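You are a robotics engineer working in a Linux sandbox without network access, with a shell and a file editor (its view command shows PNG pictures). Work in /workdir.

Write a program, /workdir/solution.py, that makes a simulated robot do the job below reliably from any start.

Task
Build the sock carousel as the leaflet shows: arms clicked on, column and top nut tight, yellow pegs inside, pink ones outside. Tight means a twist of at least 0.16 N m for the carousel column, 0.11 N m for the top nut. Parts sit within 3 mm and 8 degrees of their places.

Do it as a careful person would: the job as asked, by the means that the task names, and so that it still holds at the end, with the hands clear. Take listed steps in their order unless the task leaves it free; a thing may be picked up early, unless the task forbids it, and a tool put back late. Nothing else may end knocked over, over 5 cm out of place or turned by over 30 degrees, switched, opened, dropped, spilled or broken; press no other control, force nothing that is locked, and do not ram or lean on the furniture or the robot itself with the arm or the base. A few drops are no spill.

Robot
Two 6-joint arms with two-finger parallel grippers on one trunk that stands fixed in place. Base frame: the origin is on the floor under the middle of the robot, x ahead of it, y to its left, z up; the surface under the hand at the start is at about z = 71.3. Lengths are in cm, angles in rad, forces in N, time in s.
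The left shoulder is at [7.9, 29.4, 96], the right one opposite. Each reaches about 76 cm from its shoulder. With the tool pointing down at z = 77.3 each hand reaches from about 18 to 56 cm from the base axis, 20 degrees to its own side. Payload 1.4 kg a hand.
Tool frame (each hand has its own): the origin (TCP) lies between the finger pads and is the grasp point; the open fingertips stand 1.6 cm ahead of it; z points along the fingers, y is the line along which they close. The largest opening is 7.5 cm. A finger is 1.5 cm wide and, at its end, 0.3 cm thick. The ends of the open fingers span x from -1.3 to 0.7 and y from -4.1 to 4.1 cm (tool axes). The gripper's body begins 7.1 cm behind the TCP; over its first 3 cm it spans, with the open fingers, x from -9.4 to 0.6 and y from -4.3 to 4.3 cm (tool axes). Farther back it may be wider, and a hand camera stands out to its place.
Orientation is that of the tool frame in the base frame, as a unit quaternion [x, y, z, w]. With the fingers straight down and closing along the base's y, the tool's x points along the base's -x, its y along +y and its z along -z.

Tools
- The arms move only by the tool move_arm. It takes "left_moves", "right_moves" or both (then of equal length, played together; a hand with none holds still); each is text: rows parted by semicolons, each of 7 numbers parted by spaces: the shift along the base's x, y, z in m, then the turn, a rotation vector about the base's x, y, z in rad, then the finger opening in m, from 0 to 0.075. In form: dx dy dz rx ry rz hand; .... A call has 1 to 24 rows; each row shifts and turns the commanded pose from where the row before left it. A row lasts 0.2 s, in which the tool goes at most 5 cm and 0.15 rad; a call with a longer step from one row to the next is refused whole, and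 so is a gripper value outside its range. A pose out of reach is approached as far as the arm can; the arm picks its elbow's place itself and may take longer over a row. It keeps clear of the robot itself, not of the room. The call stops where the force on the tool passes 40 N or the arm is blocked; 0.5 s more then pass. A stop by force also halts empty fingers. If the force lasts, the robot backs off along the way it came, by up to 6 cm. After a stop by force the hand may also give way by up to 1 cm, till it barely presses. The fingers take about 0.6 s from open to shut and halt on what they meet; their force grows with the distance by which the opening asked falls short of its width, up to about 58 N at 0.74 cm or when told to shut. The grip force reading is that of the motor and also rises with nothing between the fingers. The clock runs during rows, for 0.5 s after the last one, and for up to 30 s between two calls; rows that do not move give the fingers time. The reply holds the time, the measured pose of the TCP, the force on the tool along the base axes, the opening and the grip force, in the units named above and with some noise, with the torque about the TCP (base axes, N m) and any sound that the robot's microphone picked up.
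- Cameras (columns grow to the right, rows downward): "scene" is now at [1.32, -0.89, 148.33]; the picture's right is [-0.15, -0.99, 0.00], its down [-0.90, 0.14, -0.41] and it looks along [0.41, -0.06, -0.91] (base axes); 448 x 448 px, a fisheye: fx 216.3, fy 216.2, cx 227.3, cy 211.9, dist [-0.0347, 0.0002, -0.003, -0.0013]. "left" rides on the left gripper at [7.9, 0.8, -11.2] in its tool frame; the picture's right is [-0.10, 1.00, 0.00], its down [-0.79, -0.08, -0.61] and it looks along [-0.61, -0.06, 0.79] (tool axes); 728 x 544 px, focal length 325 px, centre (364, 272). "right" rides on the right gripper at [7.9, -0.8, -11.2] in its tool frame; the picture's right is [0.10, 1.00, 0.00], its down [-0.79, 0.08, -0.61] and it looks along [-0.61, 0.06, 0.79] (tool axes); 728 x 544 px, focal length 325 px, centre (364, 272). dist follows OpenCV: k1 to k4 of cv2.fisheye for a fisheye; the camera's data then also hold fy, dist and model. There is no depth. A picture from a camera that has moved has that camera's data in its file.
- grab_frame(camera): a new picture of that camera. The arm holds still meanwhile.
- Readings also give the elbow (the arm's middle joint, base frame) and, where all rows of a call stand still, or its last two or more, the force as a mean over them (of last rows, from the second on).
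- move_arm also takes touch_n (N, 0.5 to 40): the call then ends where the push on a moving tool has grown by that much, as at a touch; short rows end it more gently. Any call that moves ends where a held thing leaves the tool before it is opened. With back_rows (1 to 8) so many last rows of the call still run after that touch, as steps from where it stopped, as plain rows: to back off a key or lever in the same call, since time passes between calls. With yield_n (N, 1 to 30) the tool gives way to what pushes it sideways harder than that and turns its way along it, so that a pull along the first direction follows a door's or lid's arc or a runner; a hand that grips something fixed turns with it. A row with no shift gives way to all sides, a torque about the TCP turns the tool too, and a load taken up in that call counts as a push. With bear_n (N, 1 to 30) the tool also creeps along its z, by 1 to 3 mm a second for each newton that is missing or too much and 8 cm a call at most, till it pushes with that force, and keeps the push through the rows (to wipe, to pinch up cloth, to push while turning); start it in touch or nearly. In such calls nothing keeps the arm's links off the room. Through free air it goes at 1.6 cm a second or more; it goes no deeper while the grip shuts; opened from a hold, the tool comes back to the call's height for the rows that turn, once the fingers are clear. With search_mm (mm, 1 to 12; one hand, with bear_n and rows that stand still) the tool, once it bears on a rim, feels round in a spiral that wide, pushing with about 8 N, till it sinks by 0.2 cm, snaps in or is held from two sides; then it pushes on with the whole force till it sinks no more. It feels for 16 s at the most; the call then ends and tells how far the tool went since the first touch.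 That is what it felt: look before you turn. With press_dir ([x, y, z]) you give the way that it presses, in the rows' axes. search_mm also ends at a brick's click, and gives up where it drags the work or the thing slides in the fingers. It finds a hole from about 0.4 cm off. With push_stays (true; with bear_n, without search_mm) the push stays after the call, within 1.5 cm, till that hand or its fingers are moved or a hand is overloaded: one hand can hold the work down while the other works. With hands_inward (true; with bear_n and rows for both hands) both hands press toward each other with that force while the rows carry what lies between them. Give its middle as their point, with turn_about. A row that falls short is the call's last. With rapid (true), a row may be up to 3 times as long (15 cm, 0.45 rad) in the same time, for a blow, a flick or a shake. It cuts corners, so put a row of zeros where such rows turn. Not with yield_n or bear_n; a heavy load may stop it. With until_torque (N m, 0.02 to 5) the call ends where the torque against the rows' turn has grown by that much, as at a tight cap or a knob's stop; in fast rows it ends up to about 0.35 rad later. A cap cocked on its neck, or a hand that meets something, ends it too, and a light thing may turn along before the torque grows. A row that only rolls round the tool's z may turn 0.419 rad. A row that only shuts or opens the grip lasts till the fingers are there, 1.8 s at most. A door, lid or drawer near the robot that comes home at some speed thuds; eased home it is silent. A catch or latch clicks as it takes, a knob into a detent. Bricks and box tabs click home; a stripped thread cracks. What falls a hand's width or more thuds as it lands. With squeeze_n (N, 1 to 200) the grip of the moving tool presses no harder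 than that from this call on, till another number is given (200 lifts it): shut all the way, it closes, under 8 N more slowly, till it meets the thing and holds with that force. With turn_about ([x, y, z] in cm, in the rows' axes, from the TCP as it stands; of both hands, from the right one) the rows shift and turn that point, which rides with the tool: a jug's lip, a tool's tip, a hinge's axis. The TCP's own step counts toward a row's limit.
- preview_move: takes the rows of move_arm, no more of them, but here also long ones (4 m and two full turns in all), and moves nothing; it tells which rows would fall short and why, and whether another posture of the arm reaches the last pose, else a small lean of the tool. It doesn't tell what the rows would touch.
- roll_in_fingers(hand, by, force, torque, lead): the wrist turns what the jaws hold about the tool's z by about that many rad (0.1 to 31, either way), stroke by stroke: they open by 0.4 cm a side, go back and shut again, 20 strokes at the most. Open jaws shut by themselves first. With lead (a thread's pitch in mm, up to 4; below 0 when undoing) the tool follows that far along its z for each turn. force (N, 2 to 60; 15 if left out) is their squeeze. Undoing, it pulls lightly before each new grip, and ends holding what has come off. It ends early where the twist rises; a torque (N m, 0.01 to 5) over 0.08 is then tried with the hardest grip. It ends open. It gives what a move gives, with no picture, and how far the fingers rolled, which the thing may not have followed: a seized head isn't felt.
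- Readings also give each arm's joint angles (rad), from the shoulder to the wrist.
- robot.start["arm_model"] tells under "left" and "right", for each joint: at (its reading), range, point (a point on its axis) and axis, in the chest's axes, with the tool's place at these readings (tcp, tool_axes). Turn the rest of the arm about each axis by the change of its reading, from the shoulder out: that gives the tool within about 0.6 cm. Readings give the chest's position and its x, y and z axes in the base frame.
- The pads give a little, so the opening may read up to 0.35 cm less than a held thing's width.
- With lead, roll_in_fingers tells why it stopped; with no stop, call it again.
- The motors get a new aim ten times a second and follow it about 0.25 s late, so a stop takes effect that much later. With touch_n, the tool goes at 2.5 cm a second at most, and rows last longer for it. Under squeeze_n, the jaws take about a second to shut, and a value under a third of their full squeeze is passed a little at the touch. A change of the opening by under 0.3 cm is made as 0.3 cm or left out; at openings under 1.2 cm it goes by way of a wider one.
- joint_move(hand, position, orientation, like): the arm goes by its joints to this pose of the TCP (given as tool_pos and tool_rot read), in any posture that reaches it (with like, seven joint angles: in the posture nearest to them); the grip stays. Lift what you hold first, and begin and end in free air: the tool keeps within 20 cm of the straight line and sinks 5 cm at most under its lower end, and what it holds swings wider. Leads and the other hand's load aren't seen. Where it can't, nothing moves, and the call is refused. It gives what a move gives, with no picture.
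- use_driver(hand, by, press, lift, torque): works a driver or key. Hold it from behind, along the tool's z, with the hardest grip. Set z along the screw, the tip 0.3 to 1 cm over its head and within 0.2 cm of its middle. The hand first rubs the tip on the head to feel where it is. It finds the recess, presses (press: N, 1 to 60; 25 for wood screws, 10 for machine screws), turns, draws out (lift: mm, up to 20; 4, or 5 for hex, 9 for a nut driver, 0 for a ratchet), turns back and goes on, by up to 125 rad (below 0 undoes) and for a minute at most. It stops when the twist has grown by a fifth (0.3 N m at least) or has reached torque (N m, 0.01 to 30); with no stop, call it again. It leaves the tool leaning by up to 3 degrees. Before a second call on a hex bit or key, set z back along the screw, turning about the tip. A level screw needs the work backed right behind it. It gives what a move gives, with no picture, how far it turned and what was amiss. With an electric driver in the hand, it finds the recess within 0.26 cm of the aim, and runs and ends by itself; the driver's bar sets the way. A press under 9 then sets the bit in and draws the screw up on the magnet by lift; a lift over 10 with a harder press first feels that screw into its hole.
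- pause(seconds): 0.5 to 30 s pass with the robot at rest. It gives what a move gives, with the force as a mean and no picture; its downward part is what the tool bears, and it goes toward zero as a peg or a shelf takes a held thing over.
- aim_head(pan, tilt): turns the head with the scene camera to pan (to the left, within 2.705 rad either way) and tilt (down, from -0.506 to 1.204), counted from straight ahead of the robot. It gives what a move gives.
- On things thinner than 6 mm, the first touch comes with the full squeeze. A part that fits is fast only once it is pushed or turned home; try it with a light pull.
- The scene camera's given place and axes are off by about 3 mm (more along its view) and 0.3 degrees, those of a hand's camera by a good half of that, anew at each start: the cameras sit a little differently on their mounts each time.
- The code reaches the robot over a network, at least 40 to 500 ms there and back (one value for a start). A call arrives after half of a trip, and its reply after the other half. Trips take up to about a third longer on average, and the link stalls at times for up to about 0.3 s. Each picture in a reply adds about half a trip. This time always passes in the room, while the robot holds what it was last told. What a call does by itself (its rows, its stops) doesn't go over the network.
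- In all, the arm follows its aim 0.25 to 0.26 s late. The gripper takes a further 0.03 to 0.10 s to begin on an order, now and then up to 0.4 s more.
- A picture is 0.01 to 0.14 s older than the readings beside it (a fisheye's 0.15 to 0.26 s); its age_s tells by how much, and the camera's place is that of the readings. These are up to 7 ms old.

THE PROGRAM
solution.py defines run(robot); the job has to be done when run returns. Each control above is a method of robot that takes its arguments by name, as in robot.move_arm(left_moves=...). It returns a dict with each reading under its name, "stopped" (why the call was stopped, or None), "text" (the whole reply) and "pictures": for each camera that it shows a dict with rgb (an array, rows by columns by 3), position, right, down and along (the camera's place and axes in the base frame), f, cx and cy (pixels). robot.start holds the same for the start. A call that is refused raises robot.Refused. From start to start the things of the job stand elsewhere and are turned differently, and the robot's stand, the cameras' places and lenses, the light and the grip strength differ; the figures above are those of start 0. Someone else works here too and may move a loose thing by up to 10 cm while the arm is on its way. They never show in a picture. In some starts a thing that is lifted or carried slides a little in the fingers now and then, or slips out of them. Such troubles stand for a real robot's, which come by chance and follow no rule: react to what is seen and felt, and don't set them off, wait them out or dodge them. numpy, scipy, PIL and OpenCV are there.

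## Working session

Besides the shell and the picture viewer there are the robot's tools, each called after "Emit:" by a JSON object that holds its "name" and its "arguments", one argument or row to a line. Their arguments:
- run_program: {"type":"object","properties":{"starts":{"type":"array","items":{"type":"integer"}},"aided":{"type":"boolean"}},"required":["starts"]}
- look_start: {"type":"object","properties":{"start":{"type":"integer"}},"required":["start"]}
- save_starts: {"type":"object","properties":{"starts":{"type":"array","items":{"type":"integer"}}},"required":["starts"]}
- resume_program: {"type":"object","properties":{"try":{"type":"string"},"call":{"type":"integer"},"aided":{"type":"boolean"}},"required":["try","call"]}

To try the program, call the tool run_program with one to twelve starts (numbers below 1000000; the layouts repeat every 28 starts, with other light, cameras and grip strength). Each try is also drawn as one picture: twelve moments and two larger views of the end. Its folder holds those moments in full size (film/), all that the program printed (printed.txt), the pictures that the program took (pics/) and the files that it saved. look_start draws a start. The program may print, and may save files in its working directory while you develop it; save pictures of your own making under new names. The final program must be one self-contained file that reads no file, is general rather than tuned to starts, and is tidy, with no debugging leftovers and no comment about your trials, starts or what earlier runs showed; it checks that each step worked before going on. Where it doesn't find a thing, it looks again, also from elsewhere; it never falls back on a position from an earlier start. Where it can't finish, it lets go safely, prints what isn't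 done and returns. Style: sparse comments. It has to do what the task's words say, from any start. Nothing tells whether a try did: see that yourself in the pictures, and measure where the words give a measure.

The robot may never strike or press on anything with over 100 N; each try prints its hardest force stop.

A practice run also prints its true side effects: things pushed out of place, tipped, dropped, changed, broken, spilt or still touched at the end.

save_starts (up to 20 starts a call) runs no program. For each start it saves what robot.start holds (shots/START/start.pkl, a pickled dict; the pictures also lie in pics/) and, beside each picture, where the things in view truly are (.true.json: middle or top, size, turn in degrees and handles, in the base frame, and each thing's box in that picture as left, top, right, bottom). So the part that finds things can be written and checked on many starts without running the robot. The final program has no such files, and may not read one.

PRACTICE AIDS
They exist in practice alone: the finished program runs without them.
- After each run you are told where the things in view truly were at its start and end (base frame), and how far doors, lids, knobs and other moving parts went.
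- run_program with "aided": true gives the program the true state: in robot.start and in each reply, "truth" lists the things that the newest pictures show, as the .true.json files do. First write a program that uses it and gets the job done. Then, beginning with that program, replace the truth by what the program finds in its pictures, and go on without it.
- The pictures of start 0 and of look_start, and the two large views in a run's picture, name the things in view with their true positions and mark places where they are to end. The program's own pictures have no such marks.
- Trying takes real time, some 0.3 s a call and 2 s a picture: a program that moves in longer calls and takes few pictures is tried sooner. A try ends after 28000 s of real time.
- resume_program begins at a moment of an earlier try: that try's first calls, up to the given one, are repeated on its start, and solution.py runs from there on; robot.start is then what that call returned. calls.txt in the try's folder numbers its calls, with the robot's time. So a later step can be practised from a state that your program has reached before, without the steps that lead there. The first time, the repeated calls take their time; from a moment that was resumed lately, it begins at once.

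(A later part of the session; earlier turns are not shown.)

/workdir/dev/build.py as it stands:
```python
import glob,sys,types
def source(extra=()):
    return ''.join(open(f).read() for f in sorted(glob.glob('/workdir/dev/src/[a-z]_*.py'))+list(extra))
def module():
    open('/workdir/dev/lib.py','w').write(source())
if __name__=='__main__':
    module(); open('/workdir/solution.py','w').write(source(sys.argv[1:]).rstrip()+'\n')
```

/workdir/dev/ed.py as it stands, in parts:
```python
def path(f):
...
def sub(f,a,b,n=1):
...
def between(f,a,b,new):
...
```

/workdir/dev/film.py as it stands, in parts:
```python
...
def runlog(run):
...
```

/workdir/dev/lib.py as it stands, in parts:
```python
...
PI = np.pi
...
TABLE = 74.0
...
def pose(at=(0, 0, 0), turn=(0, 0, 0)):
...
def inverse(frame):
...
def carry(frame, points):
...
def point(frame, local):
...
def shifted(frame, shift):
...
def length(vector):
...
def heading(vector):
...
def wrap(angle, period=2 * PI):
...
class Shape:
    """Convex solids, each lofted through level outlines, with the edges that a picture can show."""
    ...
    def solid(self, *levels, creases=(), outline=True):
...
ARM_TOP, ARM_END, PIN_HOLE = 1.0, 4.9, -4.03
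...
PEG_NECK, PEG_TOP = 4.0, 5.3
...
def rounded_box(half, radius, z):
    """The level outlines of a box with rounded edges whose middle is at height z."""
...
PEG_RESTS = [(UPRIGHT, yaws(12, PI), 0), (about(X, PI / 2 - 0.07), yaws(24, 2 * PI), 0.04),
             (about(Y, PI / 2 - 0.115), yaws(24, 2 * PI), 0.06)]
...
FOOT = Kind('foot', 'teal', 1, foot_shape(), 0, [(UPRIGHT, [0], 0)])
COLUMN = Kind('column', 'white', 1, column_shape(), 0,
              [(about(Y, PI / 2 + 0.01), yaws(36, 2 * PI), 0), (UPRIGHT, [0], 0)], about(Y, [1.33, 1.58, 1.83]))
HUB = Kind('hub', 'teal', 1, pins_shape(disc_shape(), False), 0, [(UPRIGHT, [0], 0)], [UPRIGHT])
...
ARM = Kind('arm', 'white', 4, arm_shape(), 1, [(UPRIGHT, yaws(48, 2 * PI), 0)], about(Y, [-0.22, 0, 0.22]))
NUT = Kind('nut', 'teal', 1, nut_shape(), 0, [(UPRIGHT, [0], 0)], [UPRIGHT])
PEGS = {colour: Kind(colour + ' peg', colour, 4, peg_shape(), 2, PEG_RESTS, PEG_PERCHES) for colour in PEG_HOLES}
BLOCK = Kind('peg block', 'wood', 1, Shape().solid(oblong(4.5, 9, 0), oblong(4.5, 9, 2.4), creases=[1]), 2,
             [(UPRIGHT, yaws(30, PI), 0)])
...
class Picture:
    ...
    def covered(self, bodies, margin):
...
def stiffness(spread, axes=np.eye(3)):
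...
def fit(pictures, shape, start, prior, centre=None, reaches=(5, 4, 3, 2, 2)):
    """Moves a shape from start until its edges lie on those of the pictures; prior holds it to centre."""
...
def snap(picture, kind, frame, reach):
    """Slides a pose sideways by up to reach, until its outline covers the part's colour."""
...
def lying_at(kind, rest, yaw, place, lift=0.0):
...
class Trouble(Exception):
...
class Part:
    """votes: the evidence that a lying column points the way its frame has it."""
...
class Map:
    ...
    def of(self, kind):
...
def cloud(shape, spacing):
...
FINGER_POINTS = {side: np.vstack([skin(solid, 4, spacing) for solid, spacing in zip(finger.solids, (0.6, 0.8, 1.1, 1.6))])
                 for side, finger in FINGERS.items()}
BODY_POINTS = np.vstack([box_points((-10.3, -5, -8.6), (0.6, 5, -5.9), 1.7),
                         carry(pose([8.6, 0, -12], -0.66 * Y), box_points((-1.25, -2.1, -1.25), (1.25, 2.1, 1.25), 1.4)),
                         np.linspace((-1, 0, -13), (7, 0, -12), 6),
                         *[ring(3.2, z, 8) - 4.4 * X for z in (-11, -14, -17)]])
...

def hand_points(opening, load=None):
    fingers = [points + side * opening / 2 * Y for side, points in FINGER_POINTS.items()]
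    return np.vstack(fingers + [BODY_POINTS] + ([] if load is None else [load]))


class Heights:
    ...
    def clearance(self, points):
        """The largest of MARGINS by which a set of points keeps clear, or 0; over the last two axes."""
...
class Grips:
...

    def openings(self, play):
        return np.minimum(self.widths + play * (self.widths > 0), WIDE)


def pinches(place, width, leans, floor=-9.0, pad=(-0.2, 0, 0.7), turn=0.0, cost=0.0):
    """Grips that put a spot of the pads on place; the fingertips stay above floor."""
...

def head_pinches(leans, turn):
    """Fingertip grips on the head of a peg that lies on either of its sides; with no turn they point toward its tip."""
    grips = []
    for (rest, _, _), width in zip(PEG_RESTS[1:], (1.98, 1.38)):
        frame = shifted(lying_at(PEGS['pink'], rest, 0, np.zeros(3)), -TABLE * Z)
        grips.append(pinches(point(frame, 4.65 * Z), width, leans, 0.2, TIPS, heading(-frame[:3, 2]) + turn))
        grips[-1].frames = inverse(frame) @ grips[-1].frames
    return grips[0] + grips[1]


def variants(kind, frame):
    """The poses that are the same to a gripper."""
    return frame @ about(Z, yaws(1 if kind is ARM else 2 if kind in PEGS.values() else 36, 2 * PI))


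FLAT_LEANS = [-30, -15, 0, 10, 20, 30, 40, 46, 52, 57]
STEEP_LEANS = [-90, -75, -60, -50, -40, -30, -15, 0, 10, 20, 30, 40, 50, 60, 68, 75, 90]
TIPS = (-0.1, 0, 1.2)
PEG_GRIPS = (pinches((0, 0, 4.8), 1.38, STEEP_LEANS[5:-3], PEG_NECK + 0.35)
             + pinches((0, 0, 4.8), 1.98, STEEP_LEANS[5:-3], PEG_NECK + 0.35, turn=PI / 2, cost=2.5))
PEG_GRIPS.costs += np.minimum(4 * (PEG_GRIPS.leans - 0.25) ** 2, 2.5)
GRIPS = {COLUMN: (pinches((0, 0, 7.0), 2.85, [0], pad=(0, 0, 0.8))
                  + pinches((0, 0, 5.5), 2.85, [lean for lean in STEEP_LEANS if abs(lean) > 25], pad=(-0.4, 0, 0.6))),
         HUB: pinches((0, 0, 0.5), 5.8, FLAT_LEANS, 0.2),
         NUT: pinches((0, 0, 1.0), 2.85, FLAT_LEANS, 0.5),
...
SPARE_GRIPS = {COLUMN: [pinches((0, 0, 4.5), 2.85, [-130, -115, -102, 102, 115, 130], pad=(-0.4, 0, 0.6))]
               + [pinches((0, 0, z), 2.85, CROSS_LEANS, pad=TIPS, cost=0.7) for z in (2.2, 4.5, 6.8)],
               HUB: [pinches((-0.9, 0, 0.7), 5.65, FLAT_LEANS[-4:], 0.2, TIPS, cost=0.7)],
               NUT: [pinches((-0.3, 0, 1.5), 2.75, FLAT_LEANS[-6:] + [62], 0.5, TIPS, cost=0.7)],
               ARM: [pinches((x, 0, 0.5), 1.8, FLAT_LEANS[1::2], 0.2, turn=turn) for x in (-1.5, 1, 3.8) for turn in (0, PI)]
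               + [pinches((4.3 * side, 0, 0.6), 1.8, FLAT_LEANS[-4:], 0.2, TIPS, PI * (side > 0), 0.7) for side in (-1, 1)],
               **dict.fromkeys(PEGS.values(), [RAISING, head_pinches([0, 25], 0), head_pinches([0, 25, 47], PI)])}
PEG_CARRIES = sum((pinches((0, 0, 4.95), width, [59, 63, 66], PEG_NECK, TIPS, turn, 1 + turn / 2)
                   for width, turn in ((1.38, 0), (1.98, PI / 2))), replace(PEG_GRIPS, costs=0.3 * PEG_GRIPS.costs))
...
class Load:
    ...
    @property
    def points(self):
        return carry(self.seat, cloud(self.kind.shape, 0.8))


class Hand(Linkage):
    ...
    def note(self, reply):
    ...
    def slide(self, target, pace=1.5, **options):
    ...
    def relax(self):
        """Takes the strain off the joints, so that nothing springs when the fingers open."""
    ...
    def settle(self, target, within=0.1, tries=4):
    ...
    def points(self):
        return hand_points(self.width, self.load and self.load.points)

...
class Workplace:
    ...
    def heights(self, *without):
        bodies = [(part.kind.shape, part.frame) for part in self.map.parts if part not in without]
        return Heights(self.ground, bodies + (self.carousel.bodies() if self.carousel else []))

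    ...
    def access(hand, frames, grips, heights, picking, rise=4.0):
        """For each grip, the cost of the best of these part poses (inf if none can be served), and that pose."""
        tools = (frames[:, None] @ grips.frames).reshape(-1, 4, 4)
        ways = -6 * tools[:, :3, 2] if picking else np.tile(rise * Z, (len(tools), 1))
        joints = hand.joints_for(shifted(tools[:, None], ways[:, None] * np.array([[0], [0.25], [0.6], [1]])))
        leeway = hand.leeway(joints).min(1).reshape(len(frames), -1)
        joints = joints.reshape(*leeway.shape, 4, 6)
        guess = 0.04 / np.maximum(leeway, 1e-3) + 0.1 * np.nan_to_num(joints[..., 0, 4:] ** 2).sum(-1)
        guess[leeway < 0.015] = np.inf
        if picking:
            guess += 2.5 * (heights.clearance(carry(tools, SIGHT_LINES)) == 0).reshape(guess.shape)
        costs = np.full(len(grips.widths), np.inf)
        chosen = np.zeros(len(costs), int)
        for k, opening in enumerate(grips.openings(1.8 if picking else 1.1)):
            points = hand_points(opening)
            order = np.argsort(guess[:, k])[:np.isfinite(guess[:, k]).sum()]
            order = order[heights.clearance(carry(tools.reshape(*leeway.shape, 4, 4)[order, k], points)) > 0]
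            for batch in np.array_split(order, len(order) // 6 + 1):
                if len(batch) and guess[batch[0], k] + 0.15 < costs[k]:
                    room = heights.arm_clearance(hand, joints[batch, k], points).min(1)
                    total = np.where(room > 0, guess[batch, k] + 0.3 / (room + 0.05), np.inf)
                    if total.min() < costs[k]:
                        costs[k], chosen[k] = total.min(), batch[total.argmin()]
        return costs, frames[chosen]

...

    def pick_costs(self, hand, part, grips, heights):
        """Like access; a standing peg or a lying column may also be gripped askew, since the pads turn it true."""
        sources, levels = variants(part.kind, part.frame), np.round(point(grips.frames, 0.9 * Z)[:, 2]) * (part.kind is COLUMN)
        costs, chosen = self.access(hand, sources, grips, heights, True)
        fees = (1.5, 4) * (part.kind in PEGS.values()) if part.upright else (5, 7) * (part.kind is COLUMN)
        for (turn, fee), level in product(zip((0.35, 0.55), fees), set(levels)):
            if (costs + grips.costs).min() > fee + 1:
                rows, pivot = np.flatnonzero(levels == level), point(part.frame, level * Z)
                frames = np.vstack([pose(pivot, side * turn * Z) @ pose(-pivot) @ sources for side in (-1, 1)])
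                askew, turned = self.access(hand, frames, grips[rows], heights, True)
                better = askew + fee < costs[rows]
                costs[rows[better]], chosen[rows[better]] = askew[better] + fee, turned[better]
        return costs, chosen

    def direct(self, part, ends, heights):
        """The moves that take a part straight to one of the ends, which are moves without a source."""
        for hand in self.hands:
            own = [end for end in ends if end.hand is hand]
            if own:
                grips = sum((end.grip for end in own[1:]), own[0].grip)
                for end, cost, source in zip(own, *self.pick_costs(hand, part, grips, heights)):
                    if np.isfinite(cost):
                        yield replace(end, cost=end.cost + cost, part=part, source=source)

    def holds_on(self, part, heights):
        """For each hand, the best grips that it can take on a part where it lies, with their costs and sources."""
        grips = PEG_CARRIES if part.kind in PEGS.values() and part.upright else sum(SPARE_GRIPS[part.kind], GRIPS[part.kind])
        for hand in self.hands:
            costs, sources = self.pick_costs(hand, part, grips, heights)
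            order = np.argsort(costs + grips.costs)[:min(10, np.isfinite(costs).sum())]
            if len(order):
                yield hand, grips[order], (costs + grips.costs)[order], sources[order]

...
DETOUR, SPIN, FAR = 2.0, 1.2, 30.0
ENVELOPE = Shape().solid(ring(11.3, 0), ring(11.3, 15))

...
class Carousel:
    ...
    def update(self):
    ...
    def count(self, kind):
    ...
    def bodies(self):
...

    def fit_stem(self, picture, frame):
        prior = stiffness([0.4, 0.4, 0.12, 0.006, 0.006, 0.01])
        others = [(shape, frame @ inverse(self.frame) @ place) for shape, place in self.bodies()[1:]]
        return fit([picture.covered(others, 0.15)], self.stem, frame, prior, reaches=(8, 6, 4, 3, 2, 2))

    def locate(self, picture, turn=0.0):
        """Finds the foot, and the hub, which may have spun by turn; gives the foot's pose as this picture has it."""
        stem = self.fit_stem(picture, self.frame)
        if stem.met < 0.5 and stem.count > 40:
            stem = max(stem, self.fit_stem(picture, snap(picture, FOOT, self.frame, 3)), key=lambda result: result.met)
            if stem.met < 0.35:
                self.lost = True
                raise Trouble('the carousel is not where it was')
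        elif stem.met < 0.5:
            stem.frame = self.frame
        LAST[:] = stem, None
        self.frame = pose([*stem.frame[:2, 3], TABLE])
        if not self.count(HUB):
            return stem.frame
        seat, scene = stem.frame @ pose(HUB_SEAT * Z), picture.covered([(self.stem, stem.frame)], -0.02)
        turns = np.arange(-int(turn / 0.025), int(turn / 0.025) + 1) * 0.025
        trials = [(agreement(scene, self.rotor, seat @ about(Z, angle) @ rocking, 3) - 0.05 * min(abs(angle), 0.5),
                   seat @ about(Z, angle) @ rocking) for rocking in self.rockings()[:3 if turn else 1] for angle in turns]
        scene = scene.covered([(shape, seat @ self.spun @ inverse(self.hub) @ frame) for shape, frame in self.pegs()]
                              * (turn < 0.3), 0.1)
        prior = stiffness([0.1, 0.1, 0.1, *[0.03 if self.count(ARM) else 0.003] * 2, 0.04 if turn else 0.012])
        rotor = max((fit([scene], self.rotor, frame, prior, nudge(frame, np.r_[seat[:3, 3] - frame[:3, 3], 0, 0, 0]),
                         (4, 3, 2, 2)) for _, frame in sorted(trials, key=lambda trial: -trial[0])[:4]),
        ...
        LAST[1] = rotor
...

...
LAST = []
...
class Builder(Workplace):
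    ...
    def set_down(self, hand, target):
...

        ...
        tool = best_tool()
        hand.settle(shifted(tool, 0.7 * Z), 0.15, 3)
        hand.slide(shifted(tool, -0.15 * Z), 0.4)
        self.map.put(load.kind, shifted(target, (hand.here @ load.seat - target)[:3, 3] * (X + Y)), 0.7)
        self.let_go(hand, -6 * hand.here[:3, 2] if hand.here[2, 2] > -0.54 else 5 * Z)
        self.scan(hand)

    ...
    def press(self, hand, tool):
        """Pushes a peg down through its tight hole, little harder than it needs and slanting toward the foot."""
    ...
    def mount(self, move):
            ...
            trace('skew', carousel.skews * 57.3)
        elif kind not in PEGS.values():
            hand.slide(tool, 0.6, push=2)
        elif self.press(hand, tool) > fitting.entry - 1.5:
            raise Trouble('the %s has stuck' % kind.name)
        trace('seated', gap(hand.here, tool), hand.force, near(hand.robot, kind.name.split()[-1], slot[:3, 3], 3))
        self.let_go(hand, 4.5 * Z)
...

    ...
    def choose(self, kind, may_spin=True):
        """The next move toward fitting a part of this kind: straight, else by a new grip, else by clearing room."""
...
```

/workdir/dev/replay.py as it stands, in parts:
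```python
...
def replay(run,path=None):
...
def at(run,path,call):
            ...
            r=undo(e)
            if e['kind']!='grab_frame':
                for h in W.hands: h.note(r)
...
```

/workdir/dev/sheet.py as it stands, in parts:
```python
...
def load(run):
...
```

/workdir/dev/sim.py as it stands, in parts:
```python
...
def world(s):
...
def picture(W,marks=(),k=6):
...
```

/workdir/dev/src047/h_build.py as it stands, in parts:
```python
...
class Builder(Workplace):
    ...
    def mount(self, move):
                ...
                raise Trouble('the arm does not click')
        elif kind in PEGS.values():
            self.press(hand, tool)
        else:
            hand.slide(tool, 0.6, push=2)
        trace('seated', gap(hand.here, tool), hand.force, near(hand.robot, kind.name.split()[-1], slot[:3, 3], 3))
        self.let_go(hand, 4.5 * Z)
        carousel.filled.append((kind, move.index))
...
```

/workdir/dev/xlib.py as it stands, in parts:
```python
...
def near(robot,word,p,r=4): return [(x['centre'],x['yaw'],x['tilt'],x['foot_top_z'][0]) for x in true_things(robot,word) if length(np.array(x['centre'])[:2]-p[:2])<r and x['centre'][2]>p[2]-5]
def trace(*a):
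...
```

View /workdir/dev/a.png

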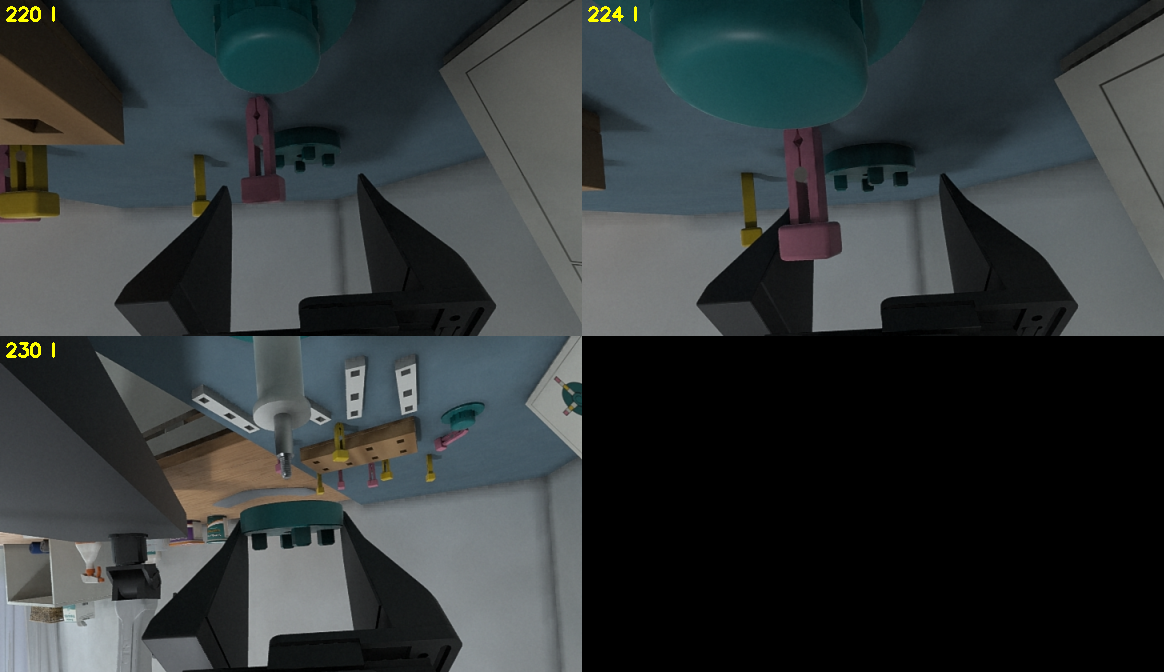

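```bash
cd /workdir && cat > /tmp/v.py <<'E'
import sys; sys.path.insert(0,'/workdir/dev')
from replay import *
W=replay('55.11',214); d,L=runlog('55.11')
hub=W.map.of(HUB)[0]; H=W.heights(hub)
print([p.middle for p in W.map.of(PEGS['pink'])])
for e in L['log']:
    if 214<e['n']<=229 and e['kind']!='grab_frame':
        for h in W.hands: h.note(e['r'])
        h=W.hands[0]
        print(e['n'],h.width,H.clearance(carry(h.here,hand_points(h.width))),H.clearance(carry(h.here,hand_points(5.8))))
print({s:len(p) for s,p in FINGER_POINTS.items()},len(BODY_POINTS),(abs(FINGER_POINTS[1][:,1])<1e-6).sum())
E
dev/py /tmp/v.py 2>&1 | tail -20
```

```text
[array([33.88, -8.33, 76.65]), array([ 49.26, -17.75,  76.65]), array([61.78, -0.76, 76.63]), array([ 55.62, -15.98,  76.65])]
215 5.55 2.0 2.0
216 5.55 2.0 2.0
217 5.55 2.0 2.0
218 7.5 2.0 2.0
219 7.5 0.6 0.3
221 7.5 0.3 0.3
222 7.5 0.6 0.3
223 7.5 0.3 0.0
225 7.5 0.1 0.1
226 7.5 0.1 0.1
227 5.51 0.1 0.1
228 5.51 1.0 1.0
229 5.51 2.0 2.0
{-1: 210, 1: 210} 210 94
```

```bash
cd /workdir && cat dev/ed.py dev/py; cat > /tmp/e.py <<'E'
from ed import *
# grips from which the camera sees both the load and its slot
sub('e_space','''FLAT_LEANS = [-30, -15, 0, 10, 20, 30, 40, 46, 52, 57]
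STEEP_LEANS = [-90, -75, -60, -50, -40, -30, -15, 0, 10, 20, 30, 40, 50, 60, 68, 75, 90]
TIPS = (-0.1, 0, 1.2)
PEG_GRIPS = (pinches((0, 0, 4.8), 1.38, STEEP_LEANS[5:-3], PEG_NECK + 0.35)
             + pinches((0, 0, 4.8), 1.98, STEEP_LEANS[5:-3], PEG_NECK + 0.35, turn=PI / 2, cost=2.5))
PEG_GRIPS.costs += np.minimum(4 * (PEG_GRIPS.leans - 0.25) ** 2, 2.5)
''','''FLAT_LEANS = [-30, -15, 0, 10, 20, 30, 40, 46, 52, 57]
PEG_LEANS = [-30, -15, 0, 10, 20, 30, 40, 50, 60]
SIDE_LEANS = [side * lean for side in (-1, 1) for lean in (30, 40, 50, 60, 68, 75, 90, 102, 115, 130)]
CROSS_LEANS = [side * lean for side in (-1, 1) for lean in (50, 70, 90, 110, 130)]
TIPS = (-0.1, 0, 1.2)
PEG_GRIPS = (pinches((0, 0, 4.8), 1.38, PEG_LEANS, PEG_NECK + 0.35)
             + pinches((0, 0, 4.8), 1.98, PEG_LEANS, PEG_NECK + 0.35, turn=PI / 2, cost=2.5))
PEG_GRIPS.costs += np.minimum(4 * (PEG_GRIPS.leans - 0.25) ** 2, 2.5)
''')
between('e_space','GRIPS = {COLUMN: (pinches((0, 0, 7.0)','PEG_CARRIES = ','''COLUMN_GRIPS = pinches((0, 0, 7.0), 2.85, [0], pad=(0, 0, 0.8)) + pinches((0, 0, 5.5), 2.85, SIDE_LEANS, pad=(-0.4, 0, 0.6))
HUB_GRIPS, NUT_GRIPS = pinches((0, 0, 0.5), 5.8, FLAT_LEANS, 0.2), pinches((0, 0, 1.0), 2.85, FLAT_LEANS, 0.5)
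ARM_GRIPS = pinches((PIN_HOLE + 0.2, 0, 0.5), 1.8, FLAT_LEANS, 0.2)
REVERSE_GRIPS = pinches((PIN_HOLE + 0.8, 0, 0.5), 1.8, FLAT_LEANS, 0.2, turn=PI, cost=0.9)
RAISING = lying_pinches([42, 47, 52, 57], 0) + lying_pinches([-32, -27], PI)
# grips for fitting a part: the camera sees both the part and its slot
GRIPS = {COLUMN: COLUMN_GRIPS.leaning(0, 90), HUB: HUB_GRIPS.leaning(0, 57), NUT: NUT_GRIPS.leaning(0, 57),
         ARM: ARM_GRIPS.leaning(-30, 52) + REVERSE_GRIPS.leaning(0, 52), **dict.fromkeys(PEGS.values(), PEG_GRIPS.leaning(-15, 60))}
# grips for moving a part about on the table
CARRIES = {COLUMN: sum((pinches((0, 0, z), 2.85, CROSS_LEANS, pad=TIPS, cost=0.7) for z in (2.2, 4.5, 6.8)), COLUMN_GRIPS),
           HUB: HUB_GRIPS + pinches((-0.9, 0, 0.7), 5.65, FLAT_LEANS[-4:], 0.2, TIPS, cost=0.7),
           NUT: NUT_GRIPS + pinches((-0.3, 0, 1.5), 2.75, FLAT_LEANS[-6:] + [62], 0.5, TIPS, cost=0.7),
           ARM: sum([pinches((x, 0, 0.5), 1.8, FLAT_LEANS[1::2], 0.2, turn=turn) for x in (-1.5, 1, 3.8) for turn in (0, PI)]
                    + [pinches((4.3 * side, 0, 0.6), 1.8, FLAT_LEANS[-4:], 0.2, TIPS, PI * (side > 0), 0.7) for side in (-1, 1)],
                    ARM_GRIPS + REVERSE_GRIPS),
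           **dict.fromkeys(PEGS.values(), RAISING + lying_pinches([0, 25], 0) + lying_pinches([0, 25, 47, 57], PI)
                           + lying_pinches([0, 20, 35, 47, 57], PI / 2, PEG_TOP / 2, (PEG_TOP, PEG_TOP), 3))}
''')
between('e_space','def head_pinches','def variants','''def lying_pinches(leans, turn, z=4.65, widths=(1.98, 1.38), cost=0.0):
    """Fingertip grips on a peg that lies on either of its sides; with no turn they point toward its tip."""
    grips = []
    for (rest, _, _), width in zip(PEG_RESTS[1:], widths):
        frame = shifted(lying_at(PEGS['pink'], rest, 0, np.zeros(3)), -TABLE * Z)
        grips.append(pinches(point(frame, z * Z) * (X + Y), width, leans, 0.2, TIPS, heading(-frame[:3, 2]) + turn, cost))
        grips[-1].frames = inverse(frame) @ grips[-1].frames
    return grips[0] + grips[1]


''')
sub('e_space','''    def openings(self, play):''','''    def leaning(self, least, most):
        return self[np.abs(np.degrees(self.leans) - (least + most) / 2) < (most - least) / 2 + 0.5]

    def openings(self, play):''')
sub('g_job','sum(SPARE_GRIPS[part.kind], GRIPS[part.kind])','CARRIES[part.kind]')
# the fingers' sweep
sub('e_space','''def hand_points(opening, load=None):
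    fingers = [points + side * opening / 2 * Y for side, points in FINGER_POINTS.items()]
    return np.vstack(fingers + [BODY_POINTS] + ([] if load is None else [load]))
''','''def hand_points(opening, *more):
    return np.vstack([points + side * opening / 2 * Y for side, points in FINGER_POINTS.items()] + [BODY_POINTS, *more])


def pad_points(opening):
    return np.vstack([points[points[:, 1] == 0][::2] + side * opening / 2 * Y for side, points in FINGER_POINTS.items()])
''')
sub('f_hand','return hand_points(self.width, self.load and self.load.points)','return hand_points(self.width, self.load.points) if self.load else hand_points(self.width)')
sub('g_job','''            points = hand_points(opening)
            order =''','''            points = hand_points(opening, pad_points(grips.widths[k]))
            order =''')
# standing pegs get a wider berth
sub('g_job','''        bodies = [(part.kind.shape, part.frame) for part in self.map.parts if part not in without]
''','''        bodies = [(BERTH if part.kind in PEGS.values() and part.upright and part.frame[2, 3] < TABLE + 0.3 else part.kind.shape,
                   part.frame) for part in self.map.parts if part not in without]
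''')
sub('g_job','''ENVELOPE = Shape()''','''BERTH = Shape().solid(*rounded_box((1.4, 1.1, 1.0), 0.6, PEG_TOP - 0.65))
ENVELOPE = Shape()''')
between('g_job','    def pick_costs','    def direct','''    def pick_costs(self, hand, part, grips, heights):
        """Like access; a peg or a lying column may also be gripped askew, since the pads turn it true."""
        sources, levels = variants(part.kind, part.frame), np.round(point(grips.frames, 0.9 * Z)[:, 2]) * (not part.upright)
        costs, chosen = self.access(hand, sources, grips, heights, True)
        fees = (1.5, 4) if part.kind in PEGS.values() else (5, 7) * (part.kind is COLUMN and not part.upright)
        for (turn, fee), level in product(zip((0.35, 0.55), fees), set(levels[grips.widths < 5])):
            if (costs + grips.costs).min() > fee + 1:
                rows, pivot = np.flatnonzero((levels == level) & (grips.widths < 5)), point(part.frame, level * Z)
                frames = np.vstack([pose(pivot, side * turn * Z) @ pose(-pivot) @ sources for side in (-1, 1)])
                askew, turned = self.access(hand, frames, grips[rows], heights, True)
                better = askew + fee < costs[rows]
                costs[rows[better]], chosen[rows[better]] = askew[better] + fee, turned[better]
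        return costs, chosen

''')
# landing
sub('f_hand','''    def points(self):
        return hand''','''    def land(self, target):
        """Lowers the tool through target step by step until the load bears on something; gives its height over target."""
        for height in np.arange((self.here - target)[2, 3] - 0.3, -1.3, -0.3):
            before = self.here
            self.slide(shifted(target, height * Z))
            trace('   land', height, (self.here - target)[2, 3], self.force)
            if (before - self.here)[2, 3] < 0.12 and (self.here - target)[2, 3] > height + 0.35 * (height > 0.1):
                break
        self.relax()
        return (self.here - target)[2, 3]

    def points(self):
        return hand''')
sub('h_build','''        hand.settle(shifted(tool, 0.7 * Z), 0.15, 3)
        hand.slide(shifted(tool, -0.15 * Z), 0.4)
''','''        hand.settle(shifted(tool, 0.7 * Z), 0.15, 3)
        hand.land(tool)
        trace('set down', near(hand.robot, load.kind.name.split()[-1], target[:3, 3], 8))
''')
sub('h_build','''        elif kind not in PEGS.values():
            hand.slide(tool, 0.6, push=2)
        elif self.press(hand, tool) > fitting.entry - 1.5:
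            raise Trouble('the %s has stuck' % kind.name)
''','''        elif kind in PEGS.values():
            if self.press(hand, tool) > fitting.entry - 1.5:
                raise Trouble('the %s has stuck' % kind.name)
        elif hand.land(tool) > max(fitting.entry - fitting.rest - 0.55, 0.3):
            raise Trouble('the %s does not go down' % kind.name)
''')
# a missing column
between('h_build','    def fit_stem','        LAST[:] = stem, None','''    def fit_stem(self, picture, shape, frame):
        prior = stiffness([0.4, 0.4, 0.12, 0.006, 0.006, 0.01])
        others = [(other, frame @ inverse(self.frame) @ place) for other, place in self.bodies()[1:]]
        return fit([picture.covered(others, 0.15)], shape, frame, prior, reaches=(8, 6, 4, 3, 2, 2))

    def locate(self, picture, turn=0.0):
        """Finds the foot, and the hub, which may have spun by turn; gives the foot's pose as this picture has it."""
        stem = self.fit_stem(picture, self.stem, self.frame)
        if stem.met < 0.5 and stem.count > 40:
            shapes, guess = [self.stem] + [FOOT.shape] * (not self.count(HUB)), snap(picture, FOOT, self.frame, 3)
            stem = max(stem, *(self.fit_stem(picture, shape, guess) for shape in shapes), key=lambda result: result.met)
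            if stem.met < 0.35:
                self.lost = True
                raise Trouble('the carousel is not where it was')
        elif stem.met < 0.5:
            stem.frame = self.frame
''')
E
dev/py /tmp/e.py && dev/simall "list(range(28))" 260
```

```text
def path(f):
    if '/' in f: return f
    return '/workdir/dev/src/'+f+('' if f.endswith('.py') else '.py')
def sub(f,a,b,n=1):
    f=path(f)
    s=open(f).read(); assert s.count(a)>=1,(f,a); assert n==0 or s.count(a)==n,(f,a,s.count(a)); open(f,'w').write(s.replace(a,b))
def between(f,a,b,new):
    f=path(f)
    s=open(f).read(); i=s.index(a); j=s.index(b,i) if b else len(s); open(f,'w').write(s[:i]+new+s[j:])
#!/bin/bash
PYTHONPATH=$PYTHONPATH:/workdir/dev OMP_NUM_THREADS=1 OPENBLAS_NUM_THREADS=1 python3 "$@"
0 21s ~ar10:3.0 ~cl90:6.7 Cl75:2.9 >hl52:66.9[d72 roll-116 way2@179 yaw44] >hl52:61.4[d71 roll-85 way3@-161 yaw44] ~nl40:3.2 >hl52:5.3[d68 roll-3 way6@-140 yaw45] Hl40:1.0 Al52:3.7 Al*20:4.0 Ar*30:4.1 ~al10:5.8 Al*10:2.6 Nl20:0.7 Yl20:1.5 Yr*30:1.8 s60 Yr*30:3
2 12s ~al10:3.6 Cl68:3.6 Hr40:1.2 Al*20:2.4 Al10:2.3 Al0:2.6 Al*20:4.2 Nr52:1.4 Yl20:1.2 Yl20:1.4 Yr20:1.9 Yr*40:3.9 Pr20:1.4 Pr*40:2.5 Pl*40:2.7 s60 Pr*30:3.2 
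4 13s ~cl*-70:6.1 Cr68:1.8 Hl20:0.7 Al0:2.3 Al0:2.7 Al0:2.7 >ar52:9.1[d70 roll-76 way3@-142 yaw-28] s-60 Ar40:4.3 Nl30:0.9 Yl20:1.3 Yl10:1.4 Yr*40:2.9 Yl*50:3.7 Pl20:1.3 Pr20:1.5 Pr20:1.7 Pr*50:3.2 
6 14s ~al10:3.0 ~cl-40:3.5 Cl0:0.4 Hl20:1.1 Al10:2.4 Ar30:2.7 Al10:3.5 Al*10:3.9 ~nl*46:6.0 Nl20:0.7 Yl10:1.3 Yr*30:2.3 Yr*50:3.2 s60 Yr*50:4.8 Pl10:1.2 Pr20:1.4 Pl20:1.6 s-90 Pl*50:4.8 
8 13s ~cr*-70:5.8 Cl75:2.2 Hr20:0.8 Ar*20:2.5 Ar10:2.6 Ar*10:2.7 Ar10:3.4 Nr20:0.6 Yr10:1.3 Yr20:1.4 Yr10:1.6 Yr20:1.7 Pr10:1.3 Pr10:1.4 Pr20:1.5 Pr20:1.6 
10 14s ~ar10:2.6 ~yr10:5.7 ~cl-60:4.7 Cr68:1.4 Hr20:0.6 Ar*10:2.2 Al*10:2.9 s-90 Ar*10:4.1 >al15:7.1[d43 roll9 way3@10 yaw-22] Al0:3.2 Nr30:0.7 Yr20:1.3 Yl20:1.5 Yr*30:2.0 Yr*40:2.5 Pr10:1.3 Pl*0:2.2 Pr*40:2.4 s-90 Pr10:3.2 
12 14s ~pr10:5.5 Cl30:0.8 Hl30:0.8 Al10:2.3 Al20:2.6 Al10:3.3 s60 Ar*30:4.8 Nr40:1.0 Yr20:1.4 Yl*30:1.9 Yr*50:3.5 >yr65:21.5[d74 roll65 way6@-167 yaw-89] Yl*50:5.0 Pr20:1.3 Pl10:1.4 Pl10:1.5 Pl10:1.6 
14 12s ~cr102:5.7 Cr60:1.2 Hr30:0.7 Ar-15:3.6 Ar*20:3.8 Al30:4.3 s120 Ar*30:5.2 Nr52:1.3 Yr20:1.3 Yl20:1.5 Yr*40:2.4 s-30 Yr20:2.8 Pr20:1.3 Pl*30:2.4 s-90 Pr20:3.2 s30 Pr*50:5.0 
16 17s ~pr30:5.8 ~cl*-90:6.5 Cr75:1.9 Hr40:1.1 Al*10:2.2 Al0:2.5 Al*10:2.6 Al40:5.2 >nr52:5.5[d71 roll91 way3@-158 yaw-45] Nr52:1.2 Yl20:1.2 Yl20:1.6 Yl10:2.1 Yr*50:3.3 Pr20:1.3 Pl10:1.3 s-90 Pr20:2.8 s-90 Pr*60:5.9 
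18 23s ~cl115:13.3 ~cr*-50:7.4 Cr30:0.6 Hr40:1.0 Al10:2.4 Al0:2.6 Al0:3.3 ~ar30:7.2 Al*0:3.8 Nr52:2.0 Yl20:1.2 Yl10:1.5 Yl10:1.9 s60 Yr*50:4.6 Pl10:1.4 Pr20:1.5 Pl*0:1.5 Pl20:1.6 
20 13s Cr75:1.9 Hl20:0.7 Al*20:2.4 Al10:3.0 Al0:2.5 >ar52:11.0[d72 roll-74 way9@-163 yaw-89] s-60 Al52:6.5 Nr40:0.8 Yl20:1.4 Yl10:1.6 Yl*40:3.7 Yl*30:4.7 Pl10:1.2 Pl*0:1.6 Pl*0:1.7 Pl*30:4.2 
22 18s ~al30:3.0 ~al10:3.3 ~pl20:5.6 ~cr*-50:5.0 Cl0:0.4 Hl40:1.2 Al10:2.4 Al0:2.9 Al30:3.6 ~ar30:7.7 Al*30:3.7 Nr46:1.7 Yl10:1.3 Yr20:1.5 s-90 Yr20:3.0 s-60 Yr*60:6.4 Pl20:1.2 Pl20:1.6 Pl*30:1.7 s120 Pr*40:3.9 
24 15s ~cr*-70:7.3 Cr68:1.3 Hl20:0.8 Al10:2.4 Al0:2.7 Al0:2.5 s-60 Al-15:4.2 >nl46:8.4[d67 roll47 way3@-46 yaw123] Nl52:3.2 Yl10:1.2 Yl*0:1.5 Yr*30:3.7 s-60 Yl*50:6.2 Pl10:1.2 Pr*30:1.6 s120 Pr20:3.0 s90 Pr20:3.1 
26 25s ~al-15:3.1 ~yr30:5.8 ~cl-60:5.1 Cr68:1.5 Hl20:0.8 Al*20:2.2 Al*20:2.5 Al0:4.2 >ar40:46.9[d62 roll52 way12@-133 yaw-80] ~ar30:6.1 Al0:2.6 >nr57:58.7[d71 roll82 way6@-162 yaw-8] >nr46:5.0[d65 roll66 way6@-120 yaw-6] Nr40:0.9 Yl10:1.3 Yr20:1.4 Yr*30:2.0 Yr
1 16s ~cr-90:5.9 Cr60:1.1 Hr20:0.6 Ar*10:2.3 Al40:2.6 Ar*20:3.3 ~ar30:7.0 Ar20:2.8 Nr30:0.7 Yr10:1.4 Yr*30:1.7 Yr*30:2.3 Yr*-15:3.8 Pr10:1.2 Pr*40:2.7 s60 Pr10:2.7 Pl20:1.6 
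3 14s ~yr10:5.5 ~yr20:5.7 ~pr10:6.2 Cr60:1.9 Hr10:0.7 Ar*20:2.3 Ar10:2.5 Ar0:3.2 Ar*30:4.2 Nr20:0.8 Yr10:1.2 Yr20:1.3 Yr20:1.3 Yr10:1.3 Pr10:1.4 Pr20:1.4 Pr10:1.7 Pr20:1.5 
5 13s ~ar10:2.7 ~pr10:5.8 Cr75:2.4 Hr40:1.0 Ar*10:2.1 Ar20:2.5 Ar*20:3.5 Ar0:4.3 Nr20:0.6 Yr10:1.4 Yr10:1.4 Yr*0:1.9 Yr10:1.3 Pr10:1.3 Pr10:1.6 Pr10:1.6 Pr*-15:4.1 
7 19s ~ar10:3.2 ~pl*-30:9.1 ~cl*-70:6.2 Cl68:1.6 Hr40:1.1 Al30:2.5 Ar30:2.5 Ar*10:2.8 Ar-15:3.2 >nr52:5.5[d69 roll60 way6@-138 yaw147] Nr40:1.0 Yr20:1.3 Yr*30:1.9 Yr*40:2.6 Yr*40:5.6 Pl20:1.3 Pr20:1.4 Pl20:1.4 Pr*40:4.0 
9 16s ~yr20:5.5 ~pr10:5.8 ~pr10:5.8 ~cr-60:4.0 Cl60:1.3 Hr20:0.7 Ar*10:2.2 Al10:2.6 Ar*20:2.8 s90 Ar*20:4.7 Nr20:0.6 Yr20:1.2 Yl*30:1.8 Yr*30:1.9 Yr20:2.1 Pr10:1.2 Pr20:1.9 Pr*40:2.3 s-90 Pr10:2.8 
11 19s ~pr20:5.6 ~cl90:7.0 Cl60:2.0 ~yr*40:6.8 >hr46:6.7[d70 roll63 way12@-142 yaw-62] Hr30:0.9 Al10:2.3 Al0:2.4 Al-15:2.7 s120 Al20:4.7 Nl30:0.9 Yr20:1.4 Yl20:1.5 Yr20:1.7 Yr*40:3.1 Pr20:1.3 Pr20:1.5 Pl*40:2.3 Pr*50:3.2 
13 13s ~cl*-50:5.2 Cl30:0.7 Hl20:1.1 Al0:2.4 Al0:2.7 Ar40:3.2 >al15:8.1[d32 roll6 way12@8 yaw9] s90 Al0:4.3 Nr46:0.9 Yl20:1.4 Yr*30:1.6 Yl10:2.3 s60 Yr*30:3.1 Pl10:1.2 Pr20:1.3 Pl*30:1.8 s-90 Pl*60:10.3 
15 21s ~pr30:5.9 ~yr30:6.0 ~cr*130:14.0 Cl68:3.4 Hl30:0.9 Al*20:2.2 Al10:2.4 Al0:2.8 s-180 Ar40:5.6 Nl46:1.1 Yl10:1.3 Yl20:1.4 Yl*0:1.9 Yl10:2.2 Pr20:1.3 Pl10:1.5 Pl10:1.5 s-180 Pr20:3.3 
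17 18s ~yr*-15:6.4 Cr75:2.7 Hr10:0.7 Ar*10:2.3 Al20:2.5 Ar0:3.1 >ar30:6.5[d16 roll-64 way6@-49 yaw64] Ar*10:2.6 Nr10:0.8 Yr10:1.2 Yr20:1.4 Yr10:1.6 Yr20:2.2 Pr20:1.3 Pr10:1.3 Pr20:1.5 ~pr*-30:8.3 Pr10:1.6 
19 21s ~al10:2.8 ~al10:3.1 Cl60:1.7 Hl30:0.9 Al*10:2.3 Al10:2.3 Al10:2.5 Al-15:2.5 ~yr*50:6.9 ~yl*50:8.2 >nl57:65.2[d75 roll-105 way3@-94 yaw-40] >nr46:5.8[d71 roll-96 way6@99 yaw-87] Nl52:1.3 Yl10:1.3 Yl10:1.3 Yr*30:1.6 s150 Yr*30:4.2 Pl20:1.4 Pr*30:1.6 s120 
21 14s ~ar30:4.1 ~cl*-50:5.1 Cl0:0.4 Hr40:0.9 Al*20:2.2 Al10:2.3 Al*10:2.7 Al10:3.1 Nr46:1.1 Yr20:1.5 Yl20:1.6 Yr*50:3.9 Yr*50:5.6 Pr20:1.3 Pl10:2.1 s-90 Pr20:2.8 Pr*50:7.2 
23 16s ~pl*0:7.0 ~cr-40:3.5 Cl0:0.4 Hl30:0.9 Al*20:2.2 Al0:2.3 Al10:3.2 Al0:4.4 Nr30:0.8 Yr20:1.7 Yr*40:2.4 Yl*50:4.9 s30 Yl*60:8.6 Pr20:1.5 Pl10:1.6 Pl10:1.7 s120 Pr*30:3.4 
25 19s ~yl10:5.7 ~cl*-70:6.5 Cr68:2.1 Hl10:0.8 Al10:2.4 Ar30:2.7 Al-15:2.8 s30 Al*40:5.1 >nl52:58.7[d67 roll-88 way3@-158 yaw38] >nl46:9.1[d64 roll-6 way6@3 yaw39] Nl52:4.6 Yl10:1.3 Yl10:1.5 Yl20:1.5 Yr*40:2.5 Pr20:1.6 Pl*30:1.8 s60 Pr*30:3.0 s120 Pl*40:5.5 
27 13s ~yr10:5.7 Cl30:0.5 Hr40:1.0 Al0:2.3 Al10:2.8 Al*20:2.9 Al*30:4.8 Nl10:0.7 Yr20:1.3 s60 Yr20:2.8 Yr*50:3.1 Yl*60:6.1 Pr20:1.3 Pl10:1.3 s90 Pr20:2.9 s90 Pr*40:3.8 
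```

```bash
cd /workdir && cat > dev/lying.py <<'E'
import sys; sys.path.insert(0,'/workdir/dev')
from sim import *
rng=np.random.default_rng(int(sys.argv[2]) if len(sys.argv)>2 else 0)
for s in eval(sys.argv[1]):
    W=world(s); C=W.carousel
    for kind in (COLUMN,HUB,ARM,NUT): C.filled+=[(kind,i) for i in range(kind.count)]
    C.update(); base=list(C.filled)
    pegs=[p for p in W.map.parts if p.kind in PEGS.values() and p.frame[2,3]<74.3 and length(p.middle-C.frame[:3,3])>20]; blocks=W.map.of(BLOCK)
    out=[]
    for p in pegs[:4]:
        W.map.parts=list(blocks); C.filled=list(base); H=W.heights()
        for _ in range(50):
            yaw=rng.uniform(0,2*PI); rest=PEG_RESTS[1+(rng.random()<0.3)][0]
            f=lying_at(p.kind,rest,yaw,p.middle); f=shifted(f,3*f[:3,2]*(X+Y))
            if H.clearance(carry(f,cloud(p.kind.shape,0.8))+0.2*Z)>0: break
        q=Part(p.kind,f,0.9,looks=3,rest=f); W.map.parts.append(q); seq=''
        h=min(W.hands,key=lambda h:length(q.middle-h.shoulder[:3,3])); r=(q.middle-h.shoulder[:3,3])[:2]
        tag='d%.0f@%.0f b%.0f'%(length(r),np.degrees(wrap(heading(f[:3,2])-heading(r))),np.abs(point(inverse(blocks[0].frame),q.middle)[:2]).__sub__([4.5,9]).max())
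        for n in range(6):
            try: m=W.choose(p.kind)
            except Trouble as e: seq+=' FAIL'; break
            seq+=' %s%.0f/%.0f:%.0f'%('~>'[int(m.grip.widths[0]==0)] if m.index is None else 'M',m.grip.leans[0]*57.3,m.grip.widths[0],m.cost)
            if m.index is not None: break
            q.frame=m.target if m.grip.widths[0] else shifted(q.frame,m.way)
        else: seq+=' LOOP'
        out.append(tag+seq)
    print(s,' | '.join(out),flush=True)
E
(dev/py dev/lying.py "range(0,28,2)" > /tmp/s1.txt 2>&1 & dev/py dev/lying.py "range(1,28,2)" > /tmp/s2.txt 2>&1; wait); cat /tmp/s1.txt /tmp/s2.txt | cut -c1-260; dev/py dev/events.py 51.2 51.4 51.8 51.9 55.11 55.22 50.3 | cut -c1-200
```

```text
0 d65@-156 b4 ~47/1:8 M10/1:1 | d53@-0 b8 ~25/1:9 M50/1:4 | d54@-178 b4 ~25/2:20 ~-27/2:7 M10/1:1 | d54@110 b6 ~42/2:8 M10/1:1
2 d39@74 b6 ~42/2:8 M20/1:1 | d56@-36 b3 ~47/1:11 M60/1:5 | d57@-63 b8 ~25/1:13 M50/1:3 | d51@-105 b7 M50/1:3
4 d54@-143 b12 ~25/2:18 ~42/2:8 M10/1:1 | d67@43 b12 FAIL | d46@-20 b2 FAIL | d50@148 b10 ~52/2:8 M20/1:1
6 d58@157 b8 ~47/2:7 M10/1:1 | d66@-108 b13 ~52/2:14 M20/1:1 | d44@-169 b9 ~-27/2:9 M10/1:1 | d42@117 b6 ~-27/2:7 M10/1:1
8 d41@6 b11 ~0/2:18 ~-27/2:7 M20/1:1 | d54@123 b9 ~42/2:8 M10/1:1 | d50@81 b13 ~0/2:18 ~42/2:8 M20/1:2 | d22@-112 b9 ~42/2:8 M10/1:1
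10 d41@53 b5 ~25/2:19 ~-27/2:8 M20/1:1 | d24@-32 b5 ~0/2:18 ~-27/2:7 M10/1:1 | d46@-50 b10 ~0/2:18 ~-27/2:7 M10/1:1 | d20@-45 b6 M50/1:3
12 d60@-60 b6 FAIL | d49@88 b4 M60/1:6 | d73@-34 b16 FAIL | d48@-15 b4 ~25/2:19 ~47/2:8 M10/1:1
14 d55@0 b13 ~25/2:18 ~52/2:11 M10/1:1 | d35@149 b6 ~47/1:8 M20/1:2 | d28@103 b10 ~0/2:18 ~42/2:8 M20/1:1 | d50@65 b4 ~0/2:19 ~42/2:8 M20/1:1
16 d55@-123 b4 ~-27/2:8 M10/1:1 | d37@148 b8 ~25/2:18 ~42/2:7 M20/1:1 | d47@-174 b14 ~0/2:23 ~-27/2:8 M10/1:1 | d40@-86 b9 ~0/2:18 ~-27/2:7 M20/1:1
18 d60@-141 b3 ~42/2:9 M10/1:1 | d34@-114 b3 ~25/2:18 ~-32/2:8 M10/1:1 | d48@-167 b4 ~42/2:10 M10/1:1 | d32@-126 b21 FAIL
20 d59@-135 b3 FAIL | d67@25 b13 FAIL | d42@35 b2 ~-27/2:8 M10/1:1 | d62@-54 b9 ~47/2:21 ~-27/2:7 M20/1:1
22 d46@-146 b2 ~25/1:9 M50/1:3 | d69@-126 b9 FAIL | d60@176 b10 ~47/2:8 M20/1:1 | d60@3 b5 ~47/1:11 M50/1:3
24 d57@-79 b9 ~25/1:15 M50/1:5 | d42@-10 b4 ~25/2:18 ~-32/2:7 M10/1:1 | d68@-78 b8 ~52/2:12 M10/1:1 | d50@-62 b6 ~25/1:9 M50/1:4
26 d53@39 b10 ~25/1:10 M50/1:5 | d63@94 b6 ~47/2:8 M10/1:1 | d37@171 b5 ~25/2:18 ~47/2:8 M10/1:1 | d54@46 b4 ~25/2:18 ~52/2:10 M20/1:1
1 d37@-123 b1 M50/1:4 | d14@109 b4 FAIL | d38@79 b12 ~0/2:18 ~52/2:8 M20/1:1 | d37@4 b4 ~0/2:19 ~-32/2:8 M10/1:1
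3 d46@32 b7 ~25/1:10 M50/1:4 | d28@156 b8 ~0/2:18 ~47/2:7 M10/1:1 | d18@145 b6 ~0/2:20 ~42/2:8 M10/1:1 | d46@-48 b12 ~0/2:18 ~-27/2:8 M10/1:1
5 d30@176 b10 ~0/2:18 ~42/2:7 M10/1:1 | d37@-140 b3 ~25/2:19 ~52/2:8 M10/1:1 | d39@-15 b3 ~20/5:24 ~42/2:7 M10/1:1 | d28@131 b6 ~42/2:8 M10/1:1
7 d45@61 b3 ~0/2:19 ~42/2:10 M10/1:1 | d46@-118 b2 ~25/2:18 ~-27/2:8 M20/1:1 | d62@90 b5 ~42/2:8 M10/1:1 | d38@95 b9 ~0/2:20 ~-32/2:8 M10/1:1
9 d46@59 b10 ~25/2:19 ~-27/2:7 M20/1:1 | d33@6 b4 ~0/2:19 ~-27/2:8 M20/1:1 | d23@-65 b3 ~0/1:15 M50/1:4 | d26@144 b6 ~42/1:8 M10/1:1
11 d46@112 b6 ~42/2:8 M10/1:1 | d42@68 b3 FAIL | d53@-75 b6 ~25/2:18 ~-32/2:8 M10/1:1 | d47@2 b5 ~25/2:18 ~42/2:8 M10/1:1
13 d45@-28 b8 ~25/2:18 ~-27/2:7 M10/1:1 | d35@110 b3 M50/1:5 | d34@79 b17 ~47/2:19 ~-27/2:7 M10/1:1 | d70@88 b20 FAIL
15 d50@148 b14 ~25/2:20 ~42/2:7 M10/1:1 | d52@-84 b8 ~42/2:18 ~42/2:7 M10/1:1 | d53@173 b7 ~25/2:18 ~-32/2:8 M20/1:1 | d49@89 b4 ~0/2:20 ~42/2:7 M10/1:1
17 d39@67 b11 ~25/2:19 ~-27/2:7 M10/1:1 | d36@-30 b6 ~0/2:18 ~-32/2:8 M10/1:1 | d51@-88 b16 ~0/2:18 ~-32/2:7 M10/1:1 | d15@7 b4 ~-27/2:9 M10/1:1
19 d65@91 b10 FAIL | d60@-83 b13 FAIL | d64@-160 b2 FAIL | d40@-115 b6 ~0/1:11 M50/1:5
21 d67@-40 b6 FAIL | d37@-89 b11 M60/1:5 | d38@9 b7 ~0/2:18 ~25/2:18 ~42/2:8 M10/1:1 | d52@-103 b7 ~25/2:18 ~42/2:9 M10/1:1
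23 d67@119 b11 FAIL | d64@-13 b9 ~47/1:10 M50/1:4 | d73@68 b17 FAIL | d43@-168 b2 ~25/2:20 ~-27/2:7 M20/1:1
25 d31@178 b6 ~0/2:18 ~-32/2:8 M10/1:1 | d53@-116 b11 ~-27/2:7 M20/1:1 | d46@69 b5 ~0/2:18 ~-27/2:7 M20/1:1 | d58@-86 b3 ~47/1:11 M50/1:3
27 d47@25 b4 ~25/2:18 ~-27/2:7 M20/1:1 | d61@-82 b13 FAIL | d72@82 b17 FAIL | d50@-93 b7 ~-27/2:7 M20/1:1
== 51.2
== 51.4
184 left hand out of reach, approached as far as the arm can: row 1 (row 1: the arm can't take that pose from this posture; short by 0.0 cm and 0.052 rad)
== 51.8
== 51.9
== 55.11
229 lying pink sock peg [61.4, -2.6, 74.8]
691 right hand out of reach, approached as far as the arm can: row 3 (row 3: the arm would meet the robot's body; short by 0.4 cm and 0.017 rad)
693 right hand out of reach, approached as far as the arm can: row 5 (row 5: the arm would meet the robot's body; short by 0.3 cm and 0.017 rad)
696 right hand out of reach, approached as far as the arm can: row 1 (row 1: the arm would meet the robot's body; short by 0.9 cm and 0.035 rad)
== 55.22
== 50.3
```

```bash
cd /workdir && touch /tmp/x.py && cat /tmp/x.py | head -5; dev/go
```

```text
(no output)
```

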